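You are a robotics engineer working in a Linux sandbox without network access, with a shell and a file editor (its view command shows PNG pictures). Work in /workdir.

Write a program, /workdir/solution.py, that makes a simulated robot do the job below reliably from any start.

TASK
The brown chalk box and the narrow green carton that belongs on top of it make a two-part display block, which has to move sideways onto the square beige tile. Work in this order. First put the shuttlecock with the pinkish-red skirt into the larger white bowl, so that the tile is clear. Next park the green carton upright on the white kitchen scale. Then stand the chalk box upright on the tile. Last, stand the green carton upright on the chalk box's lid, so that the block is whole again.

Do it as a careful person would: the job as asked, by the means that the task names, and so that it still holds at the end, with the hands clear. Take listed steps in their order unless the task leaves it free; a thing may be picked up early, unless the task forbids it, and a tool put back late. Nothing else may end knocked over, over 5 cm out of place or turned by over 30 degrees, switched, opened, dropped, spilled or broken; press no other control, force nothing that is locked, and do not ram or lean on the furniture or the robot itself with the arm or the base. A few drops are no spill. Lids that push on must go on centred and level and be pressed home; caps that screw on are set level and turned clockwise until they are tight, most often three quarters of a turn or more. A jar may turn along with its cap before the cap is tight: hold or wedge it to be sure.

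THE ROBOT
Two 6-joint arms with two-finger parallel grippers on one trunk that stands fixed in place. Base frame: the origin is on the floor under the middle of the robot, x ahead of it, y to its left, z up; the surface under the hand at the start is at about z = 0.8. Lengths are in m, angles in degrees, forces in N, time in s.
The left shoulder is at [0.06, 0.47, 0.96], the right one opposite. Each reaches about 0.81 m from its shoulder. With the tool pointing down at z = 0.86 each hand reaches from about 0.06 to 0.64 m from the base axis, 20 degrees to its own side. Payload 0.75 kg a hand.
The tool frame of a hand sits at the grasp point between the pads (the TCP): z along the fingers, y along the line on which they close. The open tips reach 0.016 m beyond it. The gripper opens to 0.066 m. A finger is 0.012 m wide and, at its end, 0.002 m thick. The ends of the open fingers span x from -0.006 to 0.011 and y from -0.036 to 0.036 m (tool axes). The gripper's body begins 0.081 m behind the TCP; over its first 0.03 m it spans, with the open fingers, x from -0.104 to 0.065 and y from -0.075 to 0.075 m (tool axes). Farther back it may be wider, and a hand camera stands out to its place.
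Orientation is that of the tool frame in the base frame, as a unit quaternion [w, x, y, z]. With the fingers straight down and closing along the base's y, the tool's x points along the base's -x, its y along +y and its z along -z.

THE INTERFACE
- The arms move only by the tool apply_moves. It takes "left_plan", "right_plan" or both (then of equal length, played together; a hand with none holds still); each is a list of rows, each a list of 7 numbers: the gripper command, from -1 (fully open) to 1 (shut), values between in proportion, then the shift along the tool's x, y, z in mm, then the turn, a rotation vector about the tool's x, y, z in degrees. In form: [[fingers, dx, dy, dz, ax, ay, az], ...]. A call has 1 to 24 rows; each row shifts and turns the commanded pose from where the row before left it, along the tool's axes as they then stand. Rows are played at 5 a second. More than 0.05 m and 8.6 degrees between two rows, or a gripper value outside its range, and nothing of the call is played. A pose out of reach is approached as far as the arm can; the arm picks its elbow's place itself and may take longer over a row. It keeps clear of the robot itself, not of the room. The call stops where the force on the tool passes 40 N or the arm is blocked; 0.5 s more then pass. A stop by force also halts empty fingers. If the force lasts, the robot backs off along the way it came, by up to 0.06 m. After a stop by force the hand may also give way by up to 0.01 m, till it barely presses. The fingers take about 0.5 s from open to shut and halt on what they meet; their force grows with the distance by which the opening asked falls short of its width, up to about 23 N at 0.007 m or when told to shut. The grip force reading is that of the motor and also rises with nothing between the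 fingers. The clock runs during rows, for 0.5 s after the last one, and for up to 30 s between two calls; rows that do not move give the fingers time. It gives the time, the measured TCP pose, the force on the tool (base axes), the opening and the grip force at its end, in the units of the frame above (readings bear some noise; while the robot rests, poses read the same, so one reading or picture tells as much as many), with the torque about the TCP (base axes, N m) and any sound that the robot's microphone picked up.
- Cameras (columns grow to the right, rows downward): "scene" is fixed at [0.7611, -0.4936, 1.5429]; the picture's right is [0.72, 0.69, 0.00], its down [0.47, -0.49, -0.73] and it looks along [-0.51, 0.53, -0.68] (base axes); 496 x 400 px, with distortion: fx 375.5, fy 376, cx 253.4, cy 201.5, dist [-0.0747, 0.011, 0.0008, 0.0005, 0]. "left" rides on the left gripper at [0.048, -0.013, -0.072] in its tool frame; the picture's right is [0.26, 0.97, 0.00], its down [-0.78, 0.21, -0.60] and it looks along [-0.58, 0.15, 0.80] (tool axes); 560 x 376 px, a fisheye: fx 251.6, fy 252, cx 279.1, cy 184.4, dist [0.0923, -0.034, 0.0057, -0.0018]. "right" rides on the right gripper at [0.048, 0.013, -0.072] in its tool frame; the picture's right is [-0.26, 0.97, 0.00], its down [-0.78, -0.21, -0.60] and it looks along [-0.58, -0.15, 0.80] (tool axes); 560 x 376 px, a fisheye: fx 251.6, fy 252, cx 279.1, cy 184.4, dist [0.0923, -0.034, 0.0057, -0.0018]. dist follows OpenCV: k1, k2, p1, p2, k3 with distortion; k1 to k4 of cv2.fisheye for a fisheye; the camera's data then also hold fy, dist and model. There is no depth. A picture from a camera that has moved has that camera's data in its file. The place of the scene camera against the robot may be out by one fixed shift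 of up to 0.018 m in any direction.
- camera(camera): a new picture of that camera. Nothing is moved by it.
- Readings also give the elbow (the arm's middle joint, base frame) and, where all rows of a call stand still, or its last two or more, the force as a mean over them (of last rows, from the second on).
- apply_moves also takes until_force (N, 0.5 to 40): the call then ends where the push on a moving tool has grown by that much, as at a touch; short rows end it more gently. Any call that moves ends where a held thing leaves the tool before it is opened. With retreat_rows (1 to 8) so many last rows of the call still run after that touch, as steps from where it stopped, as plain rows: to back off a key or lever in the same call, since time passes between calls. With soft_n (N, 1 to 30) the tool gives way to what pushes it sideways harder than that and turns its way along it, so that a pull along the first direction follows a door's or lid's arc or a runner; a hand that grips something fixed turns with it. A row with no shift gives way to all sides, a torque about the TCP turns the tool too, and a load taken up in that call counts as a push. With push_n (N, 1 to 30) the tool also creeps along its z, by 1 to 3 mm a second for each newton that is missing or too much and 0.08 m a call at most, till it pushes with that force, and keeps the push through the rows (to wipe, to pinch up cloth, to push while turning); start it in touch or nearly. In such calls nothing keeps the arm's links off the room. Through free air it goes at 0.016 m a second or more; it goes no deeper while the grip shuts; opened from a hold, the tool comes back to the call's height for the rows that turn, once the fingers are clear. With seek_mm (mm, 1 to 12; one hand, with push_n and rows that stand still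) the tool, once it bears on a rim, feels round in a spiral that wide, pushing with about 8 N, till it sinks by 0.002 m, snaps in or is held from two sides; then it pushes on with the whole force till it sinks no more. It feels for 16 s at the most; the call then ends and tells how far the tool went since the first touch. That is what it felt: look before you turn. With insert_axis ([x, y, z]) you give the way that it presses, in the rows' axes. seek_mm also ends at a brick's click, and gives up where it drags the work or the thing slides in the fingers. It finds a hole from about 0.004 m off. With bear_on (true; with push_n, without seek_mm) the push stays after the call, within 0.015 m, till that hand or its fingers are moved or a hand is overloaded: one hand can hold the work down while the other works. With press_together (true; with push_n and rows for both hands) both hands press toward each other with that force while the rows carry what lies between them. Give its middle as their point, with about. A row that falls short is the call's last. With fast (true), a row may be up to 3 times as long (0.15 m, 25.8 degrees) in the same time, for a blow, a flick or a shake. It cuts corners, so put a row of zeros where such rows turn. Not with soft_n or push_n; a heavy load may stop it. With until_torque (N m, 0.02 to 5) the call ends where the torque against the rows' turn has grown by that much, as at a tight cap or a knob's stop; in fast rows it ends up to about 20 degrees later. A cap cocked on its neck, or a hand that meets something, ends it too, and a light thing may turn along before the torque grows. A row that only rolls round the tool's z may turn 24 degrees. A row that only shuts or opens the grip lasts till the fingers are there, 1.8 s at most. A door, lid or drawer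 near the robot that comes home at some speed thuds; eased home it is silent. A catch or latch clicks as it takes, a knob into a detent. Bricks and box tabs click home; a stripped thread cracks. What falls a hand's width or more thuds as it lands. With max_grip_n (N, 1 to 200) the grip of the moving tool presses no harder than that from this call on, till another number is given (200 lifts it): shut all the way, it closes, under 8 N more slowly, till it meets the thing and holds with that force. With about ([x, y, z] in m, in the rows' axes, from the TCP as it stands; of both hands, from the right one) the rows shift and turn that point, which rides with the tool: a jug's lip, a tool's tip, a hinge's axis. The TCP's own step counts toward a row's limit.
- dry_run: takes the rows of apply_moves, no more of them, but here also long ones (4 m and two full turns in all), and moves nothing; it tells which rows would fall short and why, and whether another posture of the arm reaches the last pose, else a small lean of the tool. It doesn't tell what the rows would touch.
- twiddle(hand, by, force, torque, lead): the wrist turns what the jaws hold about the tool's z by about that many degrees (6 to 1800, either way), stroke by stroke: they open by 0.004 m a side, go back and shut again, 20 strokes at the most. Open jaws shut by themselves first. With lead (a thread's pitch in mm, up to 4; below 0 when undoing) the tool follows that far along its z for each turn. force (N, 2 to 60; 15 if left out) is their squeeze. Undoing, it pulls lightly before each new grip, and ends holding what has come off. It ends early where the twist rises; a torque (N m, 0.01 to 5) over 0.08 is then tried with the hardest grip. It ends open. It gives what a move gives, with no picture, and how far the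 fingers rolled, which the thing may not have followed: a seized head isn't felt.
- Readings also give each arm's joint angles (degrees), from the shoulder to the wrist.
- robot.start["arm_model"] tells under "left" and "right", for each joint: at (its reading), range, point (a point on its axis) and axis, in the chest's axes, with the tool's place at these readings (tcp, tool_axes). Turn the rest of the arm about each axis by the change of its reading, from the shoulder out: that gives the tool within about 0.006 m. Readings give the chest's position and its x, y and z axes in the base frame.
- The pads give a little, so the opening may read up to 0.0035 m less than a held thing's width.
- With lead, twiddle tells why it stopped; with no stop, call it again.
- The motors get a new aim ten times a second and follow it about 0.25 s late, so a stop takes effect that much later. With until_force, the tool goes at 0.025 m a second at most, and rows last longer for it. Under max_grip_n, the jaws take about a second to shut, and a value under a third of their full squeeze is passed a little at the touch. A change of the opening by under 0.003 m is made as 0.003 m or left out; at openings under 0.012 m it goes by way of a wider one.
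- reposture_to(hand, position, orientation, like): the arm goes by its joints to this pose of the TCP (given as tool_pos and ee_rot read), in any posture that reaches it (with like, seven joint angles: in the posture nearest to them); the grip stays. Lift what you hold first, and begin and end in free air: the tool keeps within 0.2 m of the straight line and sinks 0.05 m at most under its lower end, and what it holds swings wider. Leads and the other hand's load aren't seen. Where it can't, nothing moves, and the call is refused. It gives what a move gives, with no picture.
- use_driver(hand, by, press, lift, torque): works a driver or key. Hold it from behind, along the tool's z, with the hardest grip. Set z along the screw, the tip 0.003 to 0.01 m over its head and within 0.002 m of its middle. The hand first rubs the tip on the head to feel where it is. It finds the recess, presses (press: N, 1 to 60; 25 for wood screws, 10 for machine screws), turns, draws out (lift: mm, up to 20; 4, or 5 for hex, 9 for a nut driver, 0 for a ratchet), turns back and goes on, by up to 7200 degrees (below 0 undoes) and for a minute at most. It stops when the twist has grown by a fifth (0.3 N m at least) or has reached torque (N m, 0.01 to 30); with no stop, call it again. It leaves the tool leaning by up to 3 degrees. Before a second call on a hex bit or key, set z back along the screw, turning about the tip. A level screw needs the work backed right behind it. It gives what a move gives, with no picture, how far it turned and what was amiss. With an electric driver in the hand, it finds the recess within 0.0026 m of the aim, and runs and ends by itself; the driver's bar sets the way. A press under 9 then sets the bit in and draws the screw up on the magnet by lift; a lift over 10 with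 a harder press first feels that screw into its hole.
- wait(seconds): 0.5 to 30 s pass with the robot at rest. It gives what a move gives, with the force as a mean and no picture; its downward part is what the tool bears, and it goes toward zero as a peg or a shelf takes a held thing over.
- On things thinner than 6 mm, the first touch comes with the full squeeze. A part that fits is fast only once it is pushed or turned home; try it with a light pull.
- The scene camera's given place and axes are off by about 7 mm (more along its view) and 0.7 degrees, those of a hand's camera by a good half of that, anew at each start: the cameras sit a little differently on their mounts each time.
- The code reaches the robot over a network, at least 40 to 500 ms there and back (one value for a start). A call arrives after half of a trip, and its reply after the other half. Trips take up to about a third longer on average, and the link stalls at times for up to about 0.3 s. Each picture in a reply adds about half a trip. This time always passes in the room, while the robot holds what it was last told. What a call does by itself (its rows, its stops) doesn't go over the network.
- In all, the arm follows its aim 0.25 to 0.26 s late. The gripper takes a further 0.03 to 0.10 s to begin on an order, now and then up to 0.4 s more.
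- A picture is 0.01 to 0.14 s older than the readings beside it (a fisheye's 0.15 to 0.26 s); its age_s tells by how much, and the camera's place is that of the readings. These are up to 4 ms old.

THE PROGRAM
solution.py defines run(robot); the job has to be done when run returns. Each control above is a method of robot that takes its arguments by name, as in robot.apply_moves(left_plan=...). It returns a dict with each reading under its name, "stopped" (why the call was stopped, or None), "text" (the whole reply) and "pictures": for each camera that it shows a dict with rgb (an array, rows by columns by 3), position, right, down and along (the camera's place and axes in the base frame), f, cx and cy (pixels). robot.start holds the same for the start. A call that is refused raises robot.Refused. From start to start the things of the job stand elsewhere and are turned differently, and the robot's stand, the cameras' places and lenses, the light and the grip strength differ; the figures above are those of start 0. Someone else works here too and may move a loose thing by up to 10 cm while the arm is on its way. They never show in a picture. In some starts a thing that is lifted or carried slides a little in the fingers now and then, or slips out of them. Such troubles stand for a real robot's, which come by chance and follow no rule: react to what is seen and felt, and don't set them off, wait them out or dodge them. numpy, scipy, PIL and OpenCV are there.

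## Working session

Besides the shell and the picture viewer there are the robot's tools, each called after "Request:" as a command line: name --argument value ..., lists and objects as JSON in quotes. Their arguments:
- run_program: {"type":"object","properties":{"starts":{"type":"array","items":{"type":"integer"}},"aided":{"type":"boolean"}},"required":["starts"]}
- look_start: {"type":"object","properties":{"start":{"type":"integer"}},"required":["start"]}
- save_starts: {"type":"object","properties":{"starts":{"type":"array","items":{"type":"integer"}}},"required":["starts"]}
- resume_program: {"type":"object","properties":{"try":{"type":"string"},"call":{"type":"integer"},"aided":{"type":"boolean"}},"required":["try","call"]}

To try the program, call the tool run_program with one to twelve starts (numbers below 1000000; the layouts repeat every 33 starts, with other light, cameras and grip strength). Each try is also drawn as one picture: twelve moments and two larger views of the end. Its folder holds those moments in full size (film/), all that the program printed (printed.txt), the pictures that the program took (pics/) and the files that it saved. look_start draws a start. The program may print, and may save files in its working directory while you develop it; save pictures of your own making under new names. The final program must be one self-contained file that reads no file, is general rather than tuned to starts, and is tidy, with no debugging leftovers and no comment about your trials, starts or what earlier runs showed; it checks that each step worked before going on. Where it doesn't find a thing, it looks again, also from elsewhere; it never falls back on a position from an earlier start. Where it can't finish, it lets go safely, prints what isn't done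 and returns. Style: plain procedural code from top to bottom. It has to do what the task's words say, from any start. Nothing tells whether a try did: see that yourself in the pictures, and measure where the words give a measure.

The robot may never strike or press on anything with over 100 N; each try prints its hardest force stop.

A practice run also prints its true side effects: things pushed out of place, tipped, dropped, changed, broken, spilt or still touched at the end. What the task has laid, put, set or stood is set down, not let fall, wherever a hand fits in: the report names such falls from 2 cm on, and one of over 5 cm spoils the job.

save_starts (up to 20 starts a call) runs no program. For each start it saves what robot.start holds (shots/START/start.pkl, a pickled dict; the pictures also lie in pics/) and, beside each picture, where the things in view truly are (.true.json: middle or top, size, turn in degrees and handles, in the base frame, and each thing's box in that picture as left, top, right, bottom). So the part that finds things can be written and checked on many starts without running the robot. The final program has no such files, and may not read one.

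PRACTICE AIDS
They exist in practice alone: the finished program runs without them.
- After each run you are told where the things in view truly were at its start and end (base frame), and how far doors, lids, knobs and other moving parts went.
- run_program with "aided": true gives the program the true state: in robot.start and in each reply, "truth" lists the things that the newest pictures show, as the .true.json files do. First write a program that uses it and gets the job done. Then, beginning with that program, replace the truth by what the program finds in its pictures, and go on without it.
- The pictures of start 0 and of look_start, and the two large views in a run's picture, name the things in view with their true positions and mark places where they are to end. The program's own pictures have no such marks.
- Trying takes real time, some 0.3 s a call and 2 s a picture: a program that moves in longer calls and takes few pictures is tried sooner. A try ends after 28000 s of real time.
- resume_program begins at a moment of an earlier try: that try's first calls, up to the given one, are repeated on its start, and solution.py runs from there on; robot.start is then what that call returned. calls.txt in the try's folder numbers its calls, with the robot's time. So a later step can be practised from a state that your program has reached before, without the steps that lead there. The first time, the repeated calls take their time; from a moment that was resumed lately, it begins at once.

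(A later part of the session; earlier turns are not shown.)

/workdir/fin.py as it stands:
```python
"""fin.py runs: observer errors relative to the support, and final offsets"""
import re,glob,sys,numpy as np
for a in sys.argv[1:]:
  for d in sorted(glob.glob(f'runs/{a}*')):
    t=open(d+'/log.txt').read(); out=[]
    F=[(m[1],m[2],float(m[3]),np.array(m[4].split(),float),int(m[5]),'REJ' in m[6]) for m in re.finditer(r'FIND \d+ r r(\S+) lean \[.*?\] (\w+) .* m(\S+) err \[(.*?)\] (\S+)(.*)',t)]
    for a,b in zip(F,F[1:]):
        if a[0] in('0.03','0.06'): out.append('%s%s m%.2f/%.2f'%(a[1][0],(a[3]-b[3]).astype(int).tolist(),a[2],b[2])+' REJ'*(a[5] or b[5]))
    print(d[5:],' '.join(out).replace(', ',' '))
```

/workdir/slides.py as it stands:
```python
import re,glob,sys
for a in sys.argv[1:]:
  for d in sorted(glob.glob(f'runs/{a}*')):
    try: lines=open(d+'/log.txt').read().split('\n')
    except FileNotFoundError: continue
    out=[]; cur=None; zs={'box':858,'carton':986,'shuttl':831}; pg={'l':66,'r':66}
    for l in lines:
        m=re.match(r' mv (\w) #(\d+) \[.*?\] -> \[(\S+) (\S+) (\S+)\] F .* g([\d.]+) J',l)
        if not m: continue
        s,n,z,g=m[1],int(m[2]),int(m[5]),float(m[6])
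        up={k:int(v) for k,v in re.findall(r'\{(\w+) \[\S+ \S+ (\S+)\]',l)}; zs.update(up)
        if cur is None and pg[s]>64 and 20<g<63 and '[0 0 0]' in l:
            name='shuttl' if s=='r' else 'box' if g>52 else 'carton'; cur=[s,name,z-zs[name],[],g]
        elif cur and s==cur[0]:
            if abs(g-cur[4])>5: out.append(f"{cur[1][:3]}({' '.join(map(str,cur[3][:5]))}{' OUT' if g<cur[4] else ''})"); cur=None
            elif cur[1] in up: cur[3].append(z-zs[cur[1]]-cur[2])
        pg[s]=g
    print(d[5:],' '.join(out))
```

Request:
run_program --starts '[41,42,43,44]' --aided true

```text
start 41: the program ran to its end; ended at 224 s after 176 calls; force stops 0; side effects: none; picture: runs/013_start41/film.png
truly, at the start (base frame, m): pink shuttlecock middle [0.311, -0.012, 0.831], turned -84.0 degrees; mixing bowl middle [0.366, -0.265, 0.834], turned 121.0 degrees; gel carton middle [0.472, 0.223, 0.986], turned 117.0 degrees; kitchen scale pan top [0.368, 0.4, 0.818], turned -90.0 degrees; chalk box middle [0.472, 0.223, 0.858], turned 117.0 degrees; swatch tile middle [0.35, 0.02, 0.806], turned -90.0 degrees; chalk box lid middle [0.472, 0.223, 0.918], turned to -0.0 degrees (shut 0.0, open 170.0); gel carton lid middle [0.472, 0.223, 1.055], turned to -0.0 degrees (shut 0.0, open 170.0); kitchen scale middle [0.35, 0.4, 0.809], turned -90.0 degrees; kitchen scale tare button middle [0.264, 0.345, 0.819], slid to -0.0 (shut 0.0, open 0.002)
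truly, at the end (base frame, m): pink shuttlecock middle [0.371, -0.264, 0.838], turned -96.0 degrees; mixing bowl middle [0.366, -0.265, 0.834], turned 121.0 degrees; gel carton middle [0.35, 0.011, 0.998], turned 118.0 degrees; kitchen scale pan top [0.368, 0.4, 0.818], turned -90.0 degrees; chalk box middle [0.351, 0.013, 0.87], turned 121.0 degrees; swatch tile middle [0.35, 0.02, 0.806], turned -90.0 degrees; chalk box lid middle [0.352, 0.014, 0.93], turned to -0.0 degrees (shut 0.0, open 170.0); gel carton lid middle [0.35, 0.012, 1.067], turned to -0.0 degrees (shut 0.0, open 170.0); kitchen scale tare button middle [0.264, 0.345, 0.819], slid to -0.0 (shut 0.0, open 0.002); lid middle [0.305, -0.52, 0.848], turned -90.0 degrees; blue shuttlecock middle [0.655, -0.318, 0.821], turned 25.0 degrees; aloe gel jar middle [0.305, -0.52, 0.825], turned -90.0 degrees; kitchen scale middle [0.35, 0.4, 0.809], turned -90.0 degrees
truly, parts that move: chalk box lid turns from 0 (shut) to 170 (open) degrees: -0 at the start, -0 to -0 on the way, -0 at the end; gel carton lid turns from 0 (shut) to 170 (open) degrees: -0 at the start, -0 to -0 on the way, -0 at the end; kitchen scale tare button slides from 0 (shut) to 2 (open) mm: -0 at the start, -0 to -0 on the way, -0 at the end
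#176 Done.

start 42: the program ran to its end; ended at 297 s after 194 calls; force stops 0; side effects: none; picture: runs/013_start42/film.png
truly, at the start (base frame, m): pink shuttlecock middle [0.311, -0.112, 0.831], turned -84.0 degrees; mixing bowl middle [0.403, -0.26, 0.834], turned 171.0 degrees; gel carton middle [0.367, 0.096, 0.986], turned 112.0 degrees; kitchen scale pan top [0.368, 0.3, 0.818], turned -90.0 degrees; chalk box middle [0.367, 0.096, 0.858], turned 112.0 degrees; swatch tile middle [0.35, -0.08, 0.806], turned -90.0 degrees; chalk box lid middle [0.367, 0.096, 0.918], turned to -0.0 degrees (shut 0.0, open 170.0); gel carton lid middle [0.367, 0.096, 1.055], turned to -0.0 degrees (shut 0.0, open 170.0); kitchen scale tare button middle [0.264, 0.245, 0.819], slid to -0.0 (shut 0.0, open 0.002); kitchen scale middle [0.35, 0.3, 0.809], turned -90.0 degrees
truly, at the end (base frame, m): pink shuttlecock middle [0.406, -0.258, 0.838], turned -93.0 degrees; mixing bowl middle [0.403, -0.26, 0.834], turned 171.0 degrees; gel carton middle [0.356, -0.086, 0.998], turned 122.0 degrees; kitchen scale pan top [0.368, 0.3, 0.818], turned -90.0 degrees; chalk box middle [0.351, -0.086, 0.87], turned 119.0 degrees; swatch tile middle [0.35, -0.08, 0.806], turned -90.0 degrees; chalk box lid middle [0.352, -0.086, 0.93], turned to -0.0 degrees (shut 0.0, open 170.0); gel carton lid middle [0.357, -0.086, 1.067], turned to -0.0 degrees (shut 0.0, open 170.0); kitchen scale tare button middle [0.264, 0.245, 0.819], slid to -0.0 (shut 0.0, open 0.002); kitchen scale middle [0.35, 0.3, 0.809], turned -90.0 degrees
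truly, parts that move: chalk box lid turns from 0 (shut) to 170 (open) degrees: -0 at the start, -0 to -0 on the way, -0 at the end; gel carton lid turns from 0 (shut) to 170 (open) degrees: -0 at the start, -0 to -0 on the way, -0 at the end; kitchen scale tare button slides from 0 (shut) to 2 (open) mm: -0 at the start, -0 to -0 on the way, -0 at the end; after sun lotion pump bottle pump slides from 0 (shut) to 13 (open) mm: -0 at the start, -0 to -0 on the way, -0 at the end
#110 stand box on tile: the tile has been moved
#165 stand carton on box: the box has been moved
#194 Done.

start 43: the program ran to its end; ended at 271 s after 178 calls; force stops 0; side effects: none; picture: runs/013_start43/film.png
truly, at the start (base frame, m): pink shuttlecock middle [0.311, -0.062, 0.831], turned -84.0 degrees; mixing bowl middle [0.409, -0.202, 0.834], turned -87.0 degrees; gel carton middle [0.445, 0.126, 0.986], turned -85.0 degrees; kitchen scale pan top [0.368, 0.35, 0.818], turned -90.0 degrees; chalk box middle [0.445, 0.126, 0.858], turned -85.0 degrees; swatch tile middle [0.35, -0.03, 0.806], turned -90.0 degrees; chalk box lid middle [0.445, 0.126, 0.918], turned to -0.0 degrees (shut 0.0, open 170.0); gel carton lid middle [0.444, 0.126, 1.055], turned to -0.0 degrees (shut 0.0, open 170.0); kitchen scale tare button middle [0.264, 0.295, 0.819], slid to -0.0 (shut 0.0, open 0.002); kitchen scale middle [0.35, 0.35, 0.809], turned -90.0 degrees
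truly, at the end (base frame, m): pink shuttlecock middle [0.413, -0.202, 0.838], turned -109.0 degrees; mixing bowl middle [0.409, -0.202, 0.834], turned -87.0 degrees; gel carton middle [0.356, -0.03, 0.998], turned -62.0 degrees; kitchen scale pan top [0.368, 0.35, 0.818], turned -90.0 degrees; chalk box middle [0.352, -0.036, 0.87], turned -62.0 degrees; swatch tile middle [0.35, -0.03, 0.806], turned -90.0 degrees; chalk box lid middle [0.352, -0.036, 0.93], turned to -0.0 degrees (shut 0.0, open 170.0); gel carton lid middle [0.356, -0.03, 1.067], turned to -0.0 degrees (shut 0.0, open 170.0); kitchen scale tare button middle [0.264, 0.295, 0.819], slid to -0.0 (shut 0.0, open 0.002); kitchen scale middle [0.35, 0.35, 0.809], turned -90.0 degrees; blue shuttlecock middle [0.655, -0.368, 0.821], turned 25.0 degrees
truly, parts that move: chalk box lid turns from 0 (shut) to 170 (open) degrees: -0 at the start, -0 to -0 on the way, -0 at the end; gel carton lid turns from 0 (shut) to 170 (open) degrees: -0 at the start, -0 to -0 on the way, -0 at the end; kitchen scale tare button slides from 0 (shut) to 2 (open) mm: -0 at the start, -0 to -0 on the way, -0 at the end
#99 stand box on tile: the tile has been moved
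#178 Done.

start 44: the program ran to its end; ended at 289 s after 193 calls; force stops 0; side effects: none; picture: runs/013_start44/film.png
truly, at the start (base frame, m): pink shuttlecock middle [0.311, -0.062, 0.831], turned -84.0 degrees; mixing bowl middle [0.41, -0.302, 0.834], turned -35.0 degrees; gel carton middle [0.482, 0.19, 0.986], turned -155.0 degrees; kitchen scale pan top [0.368, 0.35, 0.818], turned -90.0 degrees; chalk box middle [0.482, 0.19, 0.858], turned -155.0 degrees; swatch tile middle [0.35, -0.03, 0.806], turned -90.0 degrees; chalk box lid middle [0.482, 0.19, 0.918], turned to -0.0 degrees (shut 0.0, open 170.0); gel carton lid middle [0.482, 0.19, 1.055], turned to -0.0 degrees (shut 0.0, open 170.0); kitchen scale tare button middle [0.264, 0.295, 0.819], slid to -0.0 (shut 0.0, open 0.002); kitchen scale middle [0.35, 0.35, 0.809], turned -90.0 degrees
truly, at the end (base frame, m): pink shuttlecock middle [0.413, -0.301, 0.838], turned -122.0 degrees; mixing bowl middle [0.41, -0.302, 0.834], turned -35.0 degrees; gel carton middle [0.359, -0.035, 0.998], turned -148.0 degrees; kitchen scale pan top [0.368, 0.35, 0.818], turned -90.0 degrees; chalk box middle [0.354, -0.035, 0.87], turned 121.0 degrees; swatch tile middle [0.35, -0.031, 0.806], turned -90.0 degrees; chalk box lid middle [0.354, -0.035, 0.93], turned to -0.0 degrees (shut 0.0, open 170.0); gel carton lid middle [0.359, -0.034, 1.067], turned to -0.0 degrees (shut 0.0, open 170.0); kitchen scale tare button middle [0.264, 0.295, 0.819], slid to -0.0 (shut 0.0, open 0.002); kitchen scale middle [0.35, 0.35, 0.809], turned -90.0 degrees; lid middle [0.305, -0.57, 0.848], turned -90.0 degrees; aloe gel jar middle [0.305, -0.57, 0.825], turned -90.0 degrees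; blue shuttlecock middle [0.654, -0.368, 0.821], turned 25.0 degrees
truly, parts that move: chalk box lid turns from 0 (shut) to 170 (open) degrees: -0 at the start, -0 to -0 on the way, -0 at the end; gel carton lid turns from 0 (shut) to 170 (open) degrees: -0 at the start, -0 to -0 on the way, -0 at the end; kitchen scale tare button slides from 0 (shut) to 2 (open) mm: -0 at the start, -0 to -0 on the way, -0 at the end; gel carton tuck flap turns from 0 (shut) to 80 (open) degrees: 0.1 at the start, 0.1 to 0.1 on the way, 0.1 at the end
#114 stand box on tile: the tile has been moved
#165 stand carton on box: the box has been moved
#193 Done.
```

```bash
cd /workdir && for s in 41 42 43 44; do grep INJECT runs/013_start$s/log.txt | cut -c8- | tr '\n' ';'; echo; done; python3 slides.py 013; python3 fin.py 013; grep REJECTED runs/013*/log.txt | cut -c6-160; python3 st.py 013 | sed 's/np.float64//g' | cut -c1-150
```

```text
home_in shuttlecock [42 -54 0] 0;hover bowl [-26 94 0] 20;home_in carton [32 -47 0] -19;hover scale [84 25 0] 0;home_in box [-32 42 0] 27;watch box [15 -71 0] -1;home_in carton [89 35 0] 8;
home_in shuttlecock [12 85 0] -9;hover bowl [64 -15 0] 2;home_in carton [-80 48 0] -15;hover scale [-51 -27 0] -18;home_in box [-10 99 0] -24;stand_on tile [11 -63 0] -21;home_in carton [-55 -53 0] 13;stand_on box [3 63 0] 28;
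home_in shuttlecock [-10 59 0] -3;hover bowl [-40 35 0] -9;home_in carton [-24 66 0] -23;hover scale [-33 -45 0] -1;home_in box [-32 80 0] 13;stand_on tile [39 62 0] 28;home_in carton [-65 -67 0] 2;
home_in shuttlecock [63 -33 0] -19;hover bowl [26 53 0] 9;home_in carton [12 -64 0] 13;hover scale [39 -35 0] 7;home_in box [0 61 0] 27;stand_on tile [-76 -28 0] 8;home_in carton [-61 34 0] 9;stand_on box [-64 -67 0] 11;
013_start41 shu(-1 0 0 0 0) car(0 -1 -1 -1 0) box(0 0 0 -2 -1) car(0 0 0 -2 -2)
013_start42 shu(0 0 0 1 0) car(0 -1 -1 0 -1) box(-1 -1 0 0 -1) car(3 3 5 6 6)
013_start43 shu(0 0 -1 0 -1) car(34 34 31 30 31) box(-1 -1 0 -1 0) car(4 5 6 7 10)
013_start44 shu(0 -1 -1 -2 -1) car(0 0 1 1 0) box(0 -1 -1 -3 -3) car(0 3 0 4 4)
013_start41 b[4 3 3] m1.15/1.31 b[3 2 3] m1.15/1.30 c[6 0 2] m1.09/1.20 c[5 2 3] m1.13/1.16
013_start42 b[2 5 3] m1.15/1.18 b[-6 -5 8] m1.26/1.29 b[1 0 4] m1.09/1.23 b[2 0 4] m1.07/1.28 c[-3 -2 2] m1.14/1.19 c[-2 -2 3] m1.21/1.09 c[-4 -1 2] m1.28/1.16 c[-1 -1 3] m1.20/1.11
013_start43 b[-7 3 6] m1.16/1.16 b[-5 -3 6] m1.28/1.30 b[0 1 3] m1.16/1.28 c[-4 -6 3] m1.07/1.18 c[2 -7 6] m1.09/1.18
013_start44 b[-1 -2 5] m1.23/1.31 b[-3 -4 6] m1.24/1.22 b[-2 -2 6] m1.21/1.31 b[-1 0 5] m1.17/1.30 c[-3 -8 1] m1.23/1.25 c[-2 -10 2] m1.24/1.12 c[-2 -9 3] m1.23/1.26 c[-1 -8 3] m1.19/1.25
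013_start43/log.txt:FIND 16 l r0.12 lean [ 3.6 -0.3] scale [360 349 801] 4/0 e0.98 f0.82 sh0.14 m0.56 err [10 -1 1] 4 REJECTED
013_start43/log.txt:FIND 38 l r0.12 lean [-0.9  0.4] carton [341 344 861] 115/0 e0.49 f0.45 sh0.65 m0.67 err [-40 5 43] 6 REJECTED
013_start43/log.txt:FIND 41 l r0.12 lean [-3.  -4.1] carton [397 318 859] 19/0 e0.48 f0.36 sh0.87 m0.72 err [16 -21 41] 90 REJECTED
013_start44/log.txt:FIND 6 r r0.12 lean [-0.4 -4.4] bowl [409 -302 797] -3/0 e1.00 f0.40 sh0.17 m0.66 err [-1 0 -3] 0 REJECTED
013_start44/log.txt:FIND 18 l r0.12 lean [-1.8 -1.2] scale [348 350 799] -0/0 e1.00 f0.89 sh0.05 m0.21 err [-2 0 -1] -0 REJECTED
bowl 18 true m [0.66, 0.99, 1.22] false [] least 0.85
     013_start43:6 r0.12 r   bowl err [ 1 -1 -1] -0 lean [ 0.1 -0.5] e0.90 f0.97 sh0.10 m0.93
     013_start44:6 r0.12 r   bowl err [-1  0 -3] 0 lean [-0.4 -4.4] e1.00 f0.40 sh0.17 m0.66
box 56 true m [0.93, 1.1, 1.24] false [] least 0.7
box* 13 true m [1.07, 1.1, 1.16] false [] least 0.7
carton 55 true m [0.67, 0.91, 1.24] false [] least 0.75
     013_start43:38 r0.12 l carton err [-40   5  43] 6 lean [-0.9  0.4] e0.49 f0.45 sh0.65 m0.67
     013_start43:39 r0.12 l carton err [ 23 -17  42] 88 lean [-1.5 -5.2] e0.62 f0.42 sh1.00 m0.79
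     013_start43:41 r0.12 l carton err [ 16 -21  41] 90 lean [-3.  -4.1] e0.48 f0.36 sh0.87 m0.72
     013_start43:44 r0.12 l carton err [-1 14 34] 3 lean [-2.1 -1.4] e0.61 f0.59 sh0.59 m0.83
carton* 12 true m [1.07, 1.09, 1.19] false [] least 0.75
scale 21 true m [0.21, 0.89, 1.21] false [] least 0.7
     013_start43:16 r0.12 l  scale err [10 -1  1] 4 lean [ 3.6 -0.3] e0.98 f0.82 sh0.14 m0.56
     013_start44:18 r0.12 l  scale err [-2  0 -1] -0 lean [-1.8 -1.2] e1.00 f0.89 sh0.05 m0.21
shuttlecock 16 true m [0.92, 1.0, 1.07] false [] least 0.75
tile 20 true m [1.15, 1.18, 1.28] false [] least 0.97
```

View /workdir/runs/013_start42/film.png

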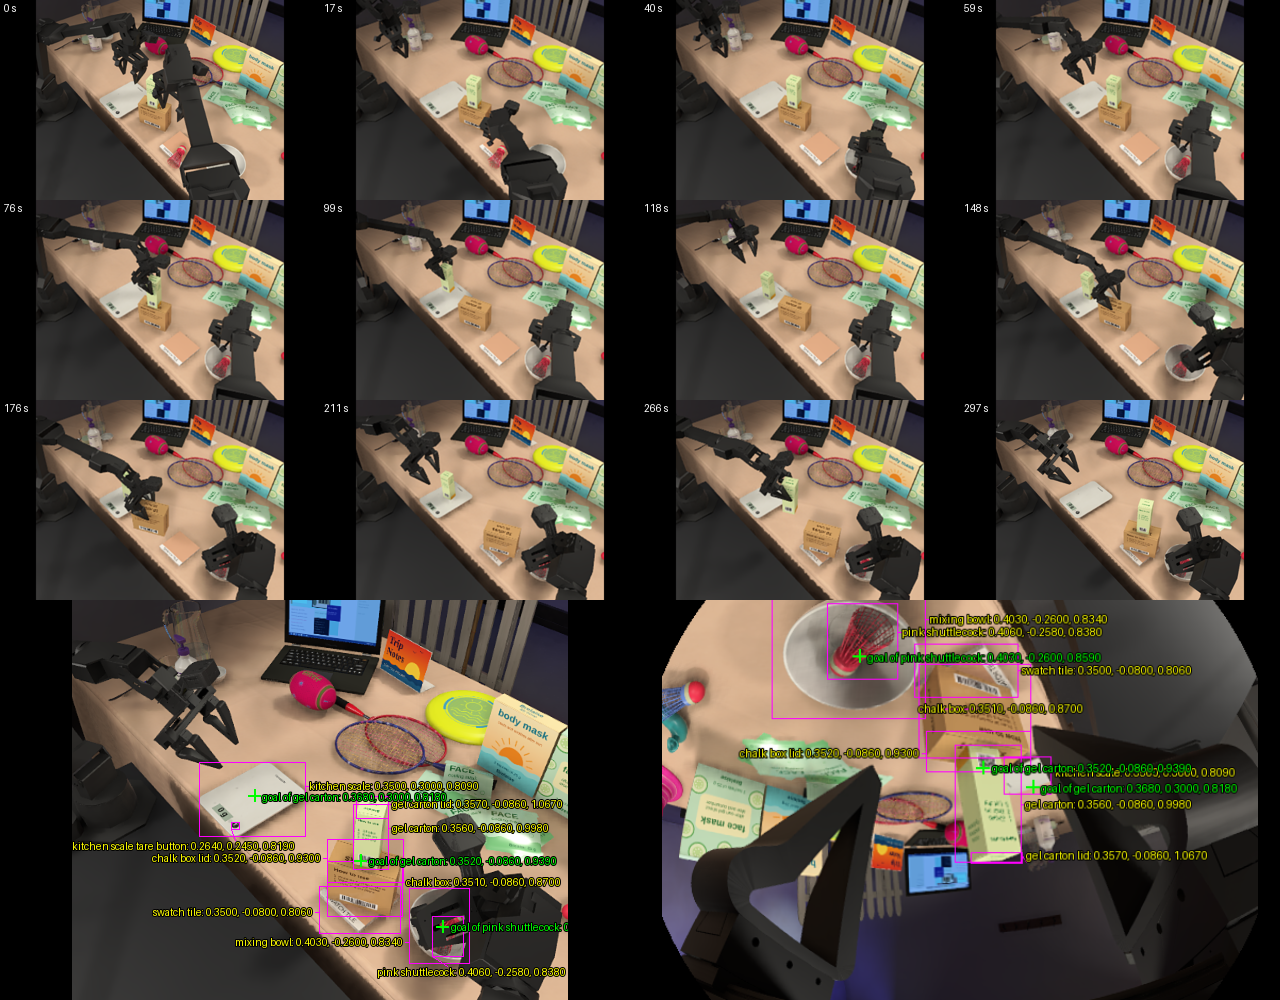

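```bash
cd /workdir && cat build.sh && wc -l vision.py job.py && cat vision.py
```

```text
#!/bin/bash
cd /workdir
cat vision.py job.py > core.py
if [ "$1" = final ]; then cp core.py solution.py; else cat core.py debug_tail.py > solution.py; fi
python3 -c "import solution" && wc -l solution.py
  386 vision.py
  496 job.py
  882 total
import cv2
import numpy as np
from scipy.spatial.transform import Rotation

UP = np.array([0.0, 0.0, 1.0])
TABLE_Z = 0.8
TILE_Z = TABLE_Z + 0.012
SCALE_Z = TABLE_Z + 0.018
BOX_HEIGHT = 0.118
OPENING = 0.066
SHOULDERS = {"left": [0.06, 0.47, 0.96], "right": [0.06, -0.47, 0.96]}
WRIST, EASY_REACH, FULL_REACH = 0.2, 0.545, 0.578
GRIP_FORCE = 15
ATTEMPTS = 4
SLIDE = 0.075
PARKING_ANGLE = -45
# Tool position, heading, tilt and the middle of the table area that is searched from there.
VIEWPOINTS = {
    "left": [([0.18, 0.24, 1.2], -15, 15, [0.40, 0.22]), ([0.24, 0.10, 1.17], -25, 15, [0.40, 0.03]),
             ([0.26, 0.42, 1.15], -25, 15, [0.42, 0.33])],
    "right": [([0.20, -0.18, 1.17], 15, 15, [0.38, -0.17]), ([0.24, -0.11, 1.14], 30, 15, [0.39, 0.0]),
              ([0.28, -0.36, 1.12], 25, 10, [0.40, -0.30])],
}
# Height of the grip above the base and depth below the top; play: sideways error allowed before the fingers go down;
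# stations: places to look from, as distance behind the grip and height above the top.
GRASPS = {
    "shuttlecock": {"height": 0.023, "depth": 0.012, "widths": (0.02, 0.04), "play": 0.008, "period": 180,
                    "stations": [(0.03, 0.115), (0.005, 0.045)]},
    "carton": {"height": 0.082, "depth": 0.055, "widths": (0.033, 0.05), "play": 0.005, "period": 90,
               "stations": [(0.10, 0.07), (0.04, 0.05), (0.015, 0.033)]},
    "box": {"height": 0.093, "depth": 0.025, "widths": (0.053, 0.063), "play": 0.0011, "period": 180,
            "stations": [(0.09, 0.095), (0.0, 0.07), (0.0, 0.047), (0.0, 0.027)]},
}
CAMERA_ON_HAND = {"left": [0.048, -0.013, -0.0725], "right": [0.048, 0.013, -0.0725]}
# Outline of one open finger in tool axes: outer edge, tip, inner edge.
FINGER = np.array([[13.0, 45.9, -8.0], [8.0, 35.4, 16.8], [8.0, 33.0, 16.8],
                   [-1.7, 33.0, 16.8], [-15.0, 36.7, -20.0]]) / 1000

# Log(red / green) and log(blue / green) of each material, less those of the table.
COLOURS = {"table": (0.02, -0.01), "brown": (0.08, -0.23), "green": (-0.19, -0.13),
           "white": (-0.15, 0.12), "mint": (-0.28, 0.07), "orange": (0.15, -0.7), "red": (0.7, 0.25)}


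def turn(vector):
    return Rotation.from_rotvec(vector).as_matrix()


def unit(v):
    return v / (np.linalg.norm(v, axis=-1, keepdims=True) + 1e-12)


def rectangle(length, width, radius=0.0):
    angles = np.radians([0, 30, 60, 90] if radius else [45])
    points = []
    for k, (sx, sy) in enumerate([(1, 1), (-1, 1), (-1, -1), (1, -1)]):
        for a in angles + k * np.pi / 2:
            points.append([sx * (length / 2 - radius) + radius * np.cos(a),
                           sy * (width / 2 - radius) + radius * np.sin(a), 0.0])
    return np.array(points)


def solid(outline, profile, rotation=np.eye(3), shift=(0, 0, 0)):
    """Samples of a solid made of rings: the outline, scaled, at each (height, scale) of the profile.

    edges holds point, direction and both face normals; faces holds point and normal times area.
    """
    profile = [(profile[0][0], 1e-3)] + profile + [(profile[-1][0], 1e-3)]
    rings = np.array([outline * scale + height * UP for height, scale in profile])
    following = np.roll(rings, -1, 1)
    normals = unit(np.cross(following[1:] - rings[:-1], rings[1:] - following[:-1]))
    edges, faces = [], []
    for k, i in np.ndindex(normals.shape[:2]):
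        a, b, c, d, normal = rings[k, i], following[k, i], rings[k + 1, i], following[k + 1, i], normals[k, i]
        for start, end, other in [(a, c, normals[k, i - 1]), (a, b, normals[max(k - 1, 0), i])]:
            if normal @ other < 0.999:
                count = max(1, round(np.linalg.norm(end - start) / 0.004))
                edges += [(start + (end - start) * (j + 0.5) / count, unit(end - start), normal, other)
                          for j in range(count)]
        m, n = (int(np.ceil(np.linalg.norm(e) / 0.05)) for e in (b + d - a - c, c + d - a - b))
        for s, t in (np.array(list(np.ndindex(2 * m, n))) + 0.5) / [2 * m, n]:
            p, q = a + (b - a) * s, c + (d - c) * s
            area = np.linalg.norm(np.cross((b - a) * (1 - t) + (d - c) * t, q - p)) / (2 * m * n)
            faces.append((p + (q - p) * t, normal * area))
    edges, faces = np.array(edges) @ rotation.T, np.array(faces) @ rotation.T
    edges[:, 0] += shift
    faces[:, 0] += shift
    return {"edges": edges, "faces": faces, "creases": len(outline) == 4}


def block(length, width, height, radius=0.0):
    return dict(solid(rectangle(length, width, radius), [(0, 1), (height, 1)]), size=(length, width, height))


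def circle(count):
    angles = np.arange(count) * 2 * np.pi / count
    return np.stack([np.cos(angles), np.sin(angles), 0 * angles], 1)


# Each origin is the middle of the base; the shuttlecock's lies under its cork, with x towards the tip.
# colours: its own; hiders: those of things that may be in front of it; period: of its symmetry; least: fit accepted.
SHAPES = {
    "box": dict(block(0.130, 0.060, 0.118), colours=["brown"], hiders=["green", "orange", "mint", "red"], period=180, least=0.7),
    "carton": dict(block(0.046, 0.040, 0.137), colours=["green", "orange"], hiders=[], period=180, least=0.75),
    "tile": dict(block(0.120, 0.120, 0.012), colours=["table", "white"], hiders=["red", "brown"], period=90, least=0.97),
    "scale": dict(block(0.220, 0.170, 0.018, 0.018), colours=["white"], hiders=["brown", "green"], period=180, least=0.7),
    "bowl": dict(solid(circle(24), [(0, 0.034), (0.015, 0.051), (0.04, 0.066), (0.068, 0.075)]),
                 colours=["white"], hiders=["red"], period=1, least=0.85),
    "shuttlecock": dict(solid(circle(16), [(-0.069, 0.0265), (-0.0105, 0.013), (-0.01, 0.0165), (0.009, 0.0165),
                                           (0.017, 0.0143), (0.023, 0.008), (0.025, 0.002)],
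                              turn([0, np.radians(95), 0]), (0, 0, 0.0175)),
                        colours=["red"], hiders=[], period=360, least=0.75),
}


def pixels(picture, points):
    """Fisheye projection of points given in the camera's axes."""
    x, y, z = np.moveaxis(points, -1, 0)
    radius = np.hypot(x, y) + 1e-9
    angle = np.arctan2(radius, z)
    k1, k2, k3, k4 = (float(k) for k in picture["dist"])
    a2 = angle * angle
    scale = angle * (1 + a2 * (k1 + a2 * (k2 + a2 * (k3 + a2 * k4)))) / radius
    scale = np.where(angle < 1.3, scale, 10 / radius)
    return np.stack([picture["f"] * x * scale + picture["cx"], picture["fy"] * y * scale + picture["cy"]], -1)


def sample(image, at):
    """Image values at sub-pixel places, zero outside."""
    count = at.size // 2
    values = cv2.remap(image, np.resize(np.float32(at), (count // 200 + 1, 200, 2)), None, cv2.INTER_LINEAR)
    return values.reshape(-1, *image.shape[2:])[:count].reshape(at.shape[:-1] + image.shape[2:])


def chroma(logs):
    return np.dstack([logs[..., 0] - logs[..., 1], logs[..., 2] - logs[..., 1]])


def table_colour(picture):
    smooth = cv2.GaussianBlur(picture["rgb"].astype(np.float32), (0, 0), 1.0)
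    tint = chroma(np.log(smooth + 15))
    beige = ((smooth[..., 0] > 120) & (smooth[..., 0] < 248) & (np.abs(tint[..., 0] - 0.2) < 0.16)
             & (np.abs(tint[..., 1] + 0.16) < 0.16))
    return np.median(tint[beige], 0)


def materials(rgb, table):
    """Per-pixel share of each material, allowing for channels that are over-exposed."""
    logs = np.log(cv2.GaussianBlur(rgb.astype(np.float32), (0, 0), 0.8) + 15)
    tint, full = chroma(logs), np.float32(np.log(268))
    weights = {}
    for name, colour in COLOURS.items():
        u, v = np.float32(table + colour)
        green = logs[..., 2] - v
        expected = chroma(np.minimum(np.dstack([green + u, green, logs[..., 2]]), full))
        spread = {"red": 0.16, "orange": 0.08}.get(name, 0.045)
        weights[name] = (1 + (((tint - expected) / spread) ** 2).sum(2) / 4) ** -3
    light = logs.max(2)
    weights["white"] *= 2 * np.clip((light - np.log(125)) / 0.4, 0, 1)
    lit = np.clip((light - np.log(50)) / 0.3, 0, 1)
    return {name: w * lit for name, w in weights.items()}


def finger_mask(picture, axes, place, gap):
    """One where neither the hand's own fingers nor the lens rim are in the way."""
    rows, columns = np.indices(picture["rgb"].shape[:2])
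    free = (np.hypot(columns - picture["cx"], rows - picture["cy"]) < 280).astype(np.uint8)
    root = [FINGER[1] + 3.0 * (FINGER[0] - FINGER[1]), [-0.02, 0.09, -0.05], FINGER[3] + 2.3 * (FINGER[4] - FINGER[3])]
    ring = np.vstack([FINGER[3:0:-1], root]) - [0, (OPENING - gap) / 2, 0]
    ring = np.concatenate([np.linspace(a, b, 12) for a, b in zip(ring, np.roll(ring, -1, 0))])
    for side in (1, -1):
        cv2.fillPoly(free, [np.int32(pixels(picture, (ring * [1, side, 1] - place) @ axes))], 0)
    return cv2.erode(free, np.ones((5, 5), np.uint8), borderValue=0).astype(np.float32)


def make_view(picture, tcp, tool, gap, mount, table):
    """A hand picture with all that the fits need. mount: the camera's axes and place on the hand."""
    axes, place = mount
    smooth = cv2.GaussianBlur(picture["rgb"].astype(np.float32), (0, 0), 0.6)
    roots = np.sqrt(smooth + 10)
    contrast = np.dstack([roots.mean(2), 3 * (roots[..., 0] - roots[..., 1]), 3 * (roots[..., 2] - roots[..., 1])])
    return {"picture": picture, "tcp": tcp, "axes": tool @ axes, "offset": tool @ place, "contrast": contrast,
            "glare": np.float32(smooth[..., 1] > 250), "share": materials(picture["rgb"], table), "free": finger_mask(picture, axes, place, gap)}


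def camera_pose(view, lean):
    return lean @ view["axes"], view["tcp"] + lean @ view["offset"]


def without(view, lean, name, pose):
    """The view with the part that a thing hides left out."""
    axes, eye = camera_pose(view, lean)
    at = pixels(view["picture"], (SHAPES[name]["edges"][:, 0] @ pose["R"].T + pose["p"] - eye) @ axes)
    hull, free = cv2.convexHull(np.int32(at)), view["free"].copy()
    cv2.fillPoly(free, [hull], 0)
    cv2.polylines(free, [hull], True, 0, 7)
    return dict(view, free=free)


def aspect(view, name):
    """The view with evidence for one thing: towards 1 on its colours, -1 on others, 0 where it may be hidden."""
    shape, share = SHAPES[name], dict(view["share"])
    if name == "carton":
        share["brown"] = np.maximum(share["brown"] - share["green"], 0)  # the two look alike when over-exposed
    own, hiders, rest = (np.max([share[c] for c in names] + [0 * view["free"]], 0) for names in
                         (shape["colours"], shape["hiders"], set(COLOURS) - {*shape["colours"], *shape["hiders"]}))
    rest += 0.004
    seen = (own - rest) / (own + rest + np.maximum(hiders - np.maximum(own, rest), 0))
    if name == "shuttlecock":
        seen = cv2.morphologyEx(seen, cv2.MORPH_CLOSE, cv2.getStructuringElement(cv2.MORPH_ELLIPSE, (13, 13)))
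    return dict(view, name=name, seen=seen * view["free"])


def find_mount(picture, axes, place):
    """The camera's true place on the hand, from the outline of the open fingers."""
    bright = cv2.GaussianBlur(picture["rgb"].max(2).astype(np.float32), (0, 0), 0.7)
    points, ahead, outward = [], [], []
    for side in (1, -1):
        corners = FINGER * [1, side, 1]
        for i, steps in [(0, np.linspace(0.1, 0.85, 12)), (2, np.linspace(0.25, 0.75, 6)), (3, np.linspace(0.05, 0.7, 12))]:
            points += [corners[i] + s * (corners[i + 1] - corners[i]) for s in steps]
            ahead += [0.001 * side * unit(corners[i + 1] - corners[i])] * len(steps)
    points, ahead = np.array(points), np.array(ahead)
    at = pixels(picture, (points - place) @ axes)
    normals = unit(pixels(picture, (points + ahead - place) @ axes) - at)[:, ::-1] * [-1, 1]

    def steps_at(places, width):
        at = pixels(picture, (points - places[:, None]) @ axes)
        return np.sqrt(np.clip(sample(bright, at + width * normals) - sample(bright, at - width * normals), 0, None))

    grid = np.stack(np.meshgrid(*[np.arange(-6, 7)] * 3), -1).reshape(-1, 3)
    for spacing, width in [(0.002, 4.0), (0.0005, 1.5), (0.00012, 0.7)]:
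        places = place + spacing * grid
        steps = steps_at(places, width)
        place = places[steps.sum(1).argmax()]
    return place, float((steps_at(place[None], 2.0) > 5).mean())


def edge_field(view, blur):
    """Sharp edges as doubled-angle vectors of their normals, spread over blur pixels."""
    smooth = cv2.GaussianBlur(view["contrast"], (0, 0), 0.9)
    smooth -= cv2.GaussianBlur(smooth, (0, 0), 4.0)
    gx, gy = (cv2.Sobel(smooth, cv2.CV_32F, dx, 1 - dx) / 8 for dx in (1, 0))
    field = np.dstack([(gx * gx - gy * gy).sum(2), 2 * (gx * gy).sum(2)])
    power = np.linalg.norm(field, axis=2)
    field *= (view["free"] / (cv2.dilate(power, np.ones((9, 9), np.uint8)) + 0.012))[..., None]
    field = cv2.GaussianBlur(field, (0, 0), blur) * blur
    return field / np.maximum(np.linalg.norm(field, axis=2, keepdims=True), 1)


def coverage(view, lean, places, rotation):
    """For each place: the mean evidence within the thing's outline there, and the share of it in view.

    Glare may take the colour from a lid, so there it hardly counts against the thing.
    """
    axes, eye = camera_pose(view, lean)
    faces = SHAPES[view["name"]]["faces"]
    points, normals = np.float32(np.moveaxis(faces @ rotation.T @ axes, 1, 0))
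    rays = np.float32((places - eye) @ axes)[:, None] + points
    areas = np.maximum(-np.einsum("pij,ij->pi", rays, normals), 0) / np.einsum("pij,pij->pi", rays, rays) ** 1.5
    areas /= areas.sum(1, keepdims=True) + 1e-9
    at = pixels(view["picture"], rays)
    floor = np.where((unit(faces[:, 1])[:, 2] > 0.9) & (view["name"] in ("box", "carton")), -0.1, -1)
    return (areas * np.maximum(sample(view["seen"], at), floor)).sum(1), (areas * sample(view["free"], at)).sum(1)


def outline_score(view, lean, field, places, rotation):
    """For each place: how well the picture's edges follow the thing's outline, and how much of its colour lies outside."""
    axes, eye = camera_pose(view, lean)
    shape = SHAPES[view["name"]]
    edges = shape["edges"][::len(shape["edges"]) // 110 + 1]
    points, along, first, second = np.float32(np.moveaxis(edges @ rotation.T @ axes, 1, 0))
    rays = np.float32((places - eye) @ axes)[:, None] + points
    outline = np.einsum("pij,ij->pi", rays, first) * np.einsum("pij,ij->pi", rays, second) < 0
    place, edge = np.nonzero(outline)
    at = pixels(view["picture"], rays[outline])
    tx, ty = unit(pixels(view["picture"], rays[outline] + 0.002 * along[edge]) - at).T
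    found = sample(field, at)
    follow = found[:, 0] * (ty * ty - tx * tx) - found[:, 1] * 2 * tx * ty
    away = unit(np.cross(rays[outline], along[edge]))
    away *= np.sign((away * (first + second)[edge]).sum(1, keepdims=True))
    spill = sample(view["seen"], pixels(view["picture"], unit(rays[outline]) + 0.025 * away)).clip(0)
    spill *= "table" not in shape["colours"]
    return (np.bincount(place, values, len(places)) / (outline.sum(1) + 1) for values in (follow, spill))


def match_edges(view, lean, place, rotation, reach):
    """Seek the picture's edges within reach pixels of the thing's visible edges."""
    axes, eye = camera_pose(view, lean)
    shape = SHAPES[view["name"]]
    points, along, first, second = np.moveaxis(shape["edges"] @ rotation.T, 1, 0)
    points = points + place
    facing = np.array([(unit(eye - points) * n).sum(1) for n in (first, second)])
    outline = (facing.max(0) > 0) & (facing.min(0) < 0.04)
    keep = outline | ((facing.min(0) > 0.15) & shape["creases"])
    at = pixels(view["picture"], (points - eye) @ axes)
    keep &= sample(view["free"], at) > 0.99
    if keep.sum() < 5:
        return None
    points, along, at, outline, away = points[keep], along[keep], at[keep], outline[keep], (first + second)[keep]
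    slopes = np.stack([pixels(view["picture"], (points + 1e-5 * e - eye) @ axes) - at for e in np.eye(3)], 2) / 1e-5
    tangents = unit(np.einsum("nij,nj->ni", slopes, along))
    normals = tangents[:, ::-1] * [1, -1]
    normals *= np.sign(np.einsum("ni,nij,nj->n", normals, slopes, away))[:, None]
    offsets = np.arange(-reach - 3, reach + 3.1, 0.5)
    lines = at[:, None] + normals[:, None] * offsets[:, None]
    profile = np.mean([sample(view["contrast"], lines + s * tangents[:, None]) for s in (-2, 0, 2)], 0)
    inside, free = sample(view["seen"], lines), sample(view["free"], lines)
    step = np.linalg.norm(profile[:, 8:-4] - profile[:, 4:-8], axis=2) * (np.minimum(free[:, :-12], free[:, 12:]) > 0.99)
    by_colour = outline[:, None] & ("table" not in shape["colours"])
    floor = 0.25 + 0.3 * sample(view["glare"], lines[:, :-12])
    strength = np.sqrt(step) * np.where(by_colour, np.clip((inside[:, :-12] - inside[:, 12:]) / 2, floor, 1), 0.6)
    offsets = offsets[6:-6]
    peak = np.zeros(step.shape, bool)
    peak[:, 1:-1] = (step[:, 1:-1] >= step[:, :-2]) & (step[:, 1:-1] > step[:, 2:]) & (step[:, 1:-1] > 0.15)
    best = np.argmax(strength * peak * np.exp(-0.5 * (offsets / reach) ** 2), 1).clip(1, len(offsets) - 2)
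    rows = np.arange(len(best))
    before, top, after = (step[rows, best + k] for k in (-1, 0, 1))
    miss = offsets[best] + 0.25 * (before - after) / np.minimum(before - 2 * top + after, -1e-6) * peak[rows, best]
    trust = np.minimum(strength[rows, best] / 0.6, 1) * peak[rows, best]
    blank = profile[..., 0].min(1) > np.sqrt(255)
    return points, np.einsum("ni,nij->nj", normals, slopes), miss, trust, blank


def refine(view, lean, lean_slack, pose, level):
    """Fit a pose and the hand's lean to the picture's edges.

    A pose has a place p and axes R. It keeps upright and near the level, less strictly if it is held.
    """
    place, axes, fitted, edges, strain = pose["p"], pose["R"], lean, 0.0, 0.0
    lift, tilt = (0.012, 0.06) if pose.get("held") else (0.005, 0.002)
    stiffness = np.array([np.radians(lean_slack)] * 3 + [0.03, 0.03, lift, tilt, tilt, 0.3]) ** -2
    for reach in (12, 12, 8, 8, 5, 5, 3, 3, 2):
        found = match_edges(view, fitted, place, axes, reach)
        if found is None:
            break
        points, slopes, miss, trust, blank = found
        rates = np.hstack([-np.cross(points - view["tcp"], slopes), slopes, np.cross(points - place, slopes)])
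        weights = trust / (1 + (2.5 * miss / reach) ** 2) / max(1.5, reach / 2) ** 2
        drift = [*Rotation.from_matrix(fitted @ lean.T).as_rotvec(), 0, 0, place[2] - level, *np.cross(UP, axes[:, 2])]
        change = np.linalg.solve(rates.T @ (rates * weights[:, None]) + np.diag(stiffness),
                                 rates.T @ (weights * miss) - stiffness * drift)
        fitted, place, axes = turn(change[:3]) @ fitted, place + change[3:6], turn(change[6:]) @ axes
        edges = float(np.mean(np.maximum(trust * (np.abs(miss) < 1.3), 0.5 * blank)))
        strain = float(stiffness @ np.square(drift))
    fill, shown = (float(value[0]) for value in coverage(view, fitted, place[None], axes))
    return dict(pose, p=place, R=axes, lean=fitted, shown=shown, edges=edges, strain=strain, fill=fill / (shown + 1e-6))


def search(view, lean, lean_slack, guess, radius):
    """The best fit of a thing within radius of a guess. A fit next to the guess is preferred."""
    shape = SHAPES[view["name"]]
    steps = np.arange(-radius, radius + 1e-6, 0.01)
    places = guess["p"] + np.array([[x, y, 0] for x in steps for y in steps if np.hypot(x, y) < radius + 0.005])
    middle = guess["p"] + UP * shape["faces"][:, 0, 2].mean()
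    field = edge_field(view, min(1.5 / np.linalg.norm(middle - camera_pose(view, lean)[1]), 10.0))
    soft = dict(view, seen=cv2.GaussianBlur(view["seen"], (0, 0), 2.0))
    rotations = [turn(UP * np.radians(yaw)) for yaw in range(0, shape["period"], 10)]
    scores = []
    for rotation in rotations:
        follow, spill = outline_score(soft, lean, field, places, rotation)
        scores.append(coverage(soft, lean, places, rotation)[0] + follow - 0.6 * spill)
    scores = np.array(scores)

    def fit(start, start_lean):
        pose = refine(view, start_lean, lean_slack, start, guess["p"][2])
        _, spill = outline_score(view, pose["lean"], field, pose["p"][None], pose["R"])
        off = np.linalg.norm(pose["p"] - guess["p"])
        bonus, enough = (0.1, 0.13) if off < 0.025 else (0.0, 0.3)
        unlikely = 3 * max(Rotation.from_matrix(pose["lean"]).magnitude() - 0.14, 0) + 10 * max(off - radius - 0.01, 0)
        unlikely += guess.get("held", False) and abs(pose["R"][:, 0] @ guess["R"][:, 0]) < 0.8
        evidence = pose["edges"] + 0.4 * min(pose["fill"], 0.55) - 0.4 * spill[0]
        pose["match"] = evidence * min(pose["shown"] / enough, 1) + bonus - unlikely
        pose["merit"] = pose["match"] + 0.5 * pose["shown"] - min(0.012 * pose["strain"], 0.2)
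        return pose

    fits = [fit(guess, lean)]
    for _ in range(10):
        k, i = np.unravel_index(scores.argmax(), scores.shape)
        fits.append(fit(dict(guess, p=places[i], R=rotations[k]), lean))
        scores[np.ix_(np.arange(k - 1, k + 2) % len(scores), np.linalg.norm(places - places[i], axis=1) < 0.016)] = -9
    best = max(fits, key=lambda pose: pose["merit"])
    fits += [fit(dict(best, R=turn(UP * np.radians(yaw)) @ best["R"]), best["lean"]) for yaw in (-12, 0, 12, 90)]
    best = max(fits, key=lambda pose: pose["merit"])
    sight = unit(best["p"] + UP * shape["faces"][:, 0, 2].max() - camera_pose(view, best["lean"])[1])
    fits += [fit(dict(best, p=best["p"] + depth * sight), best["lean"]) for depth in (-0.02, -0.01, 0.01, 0.02)]
    return max(fits, key=lambda pose: pose["merit"])
```

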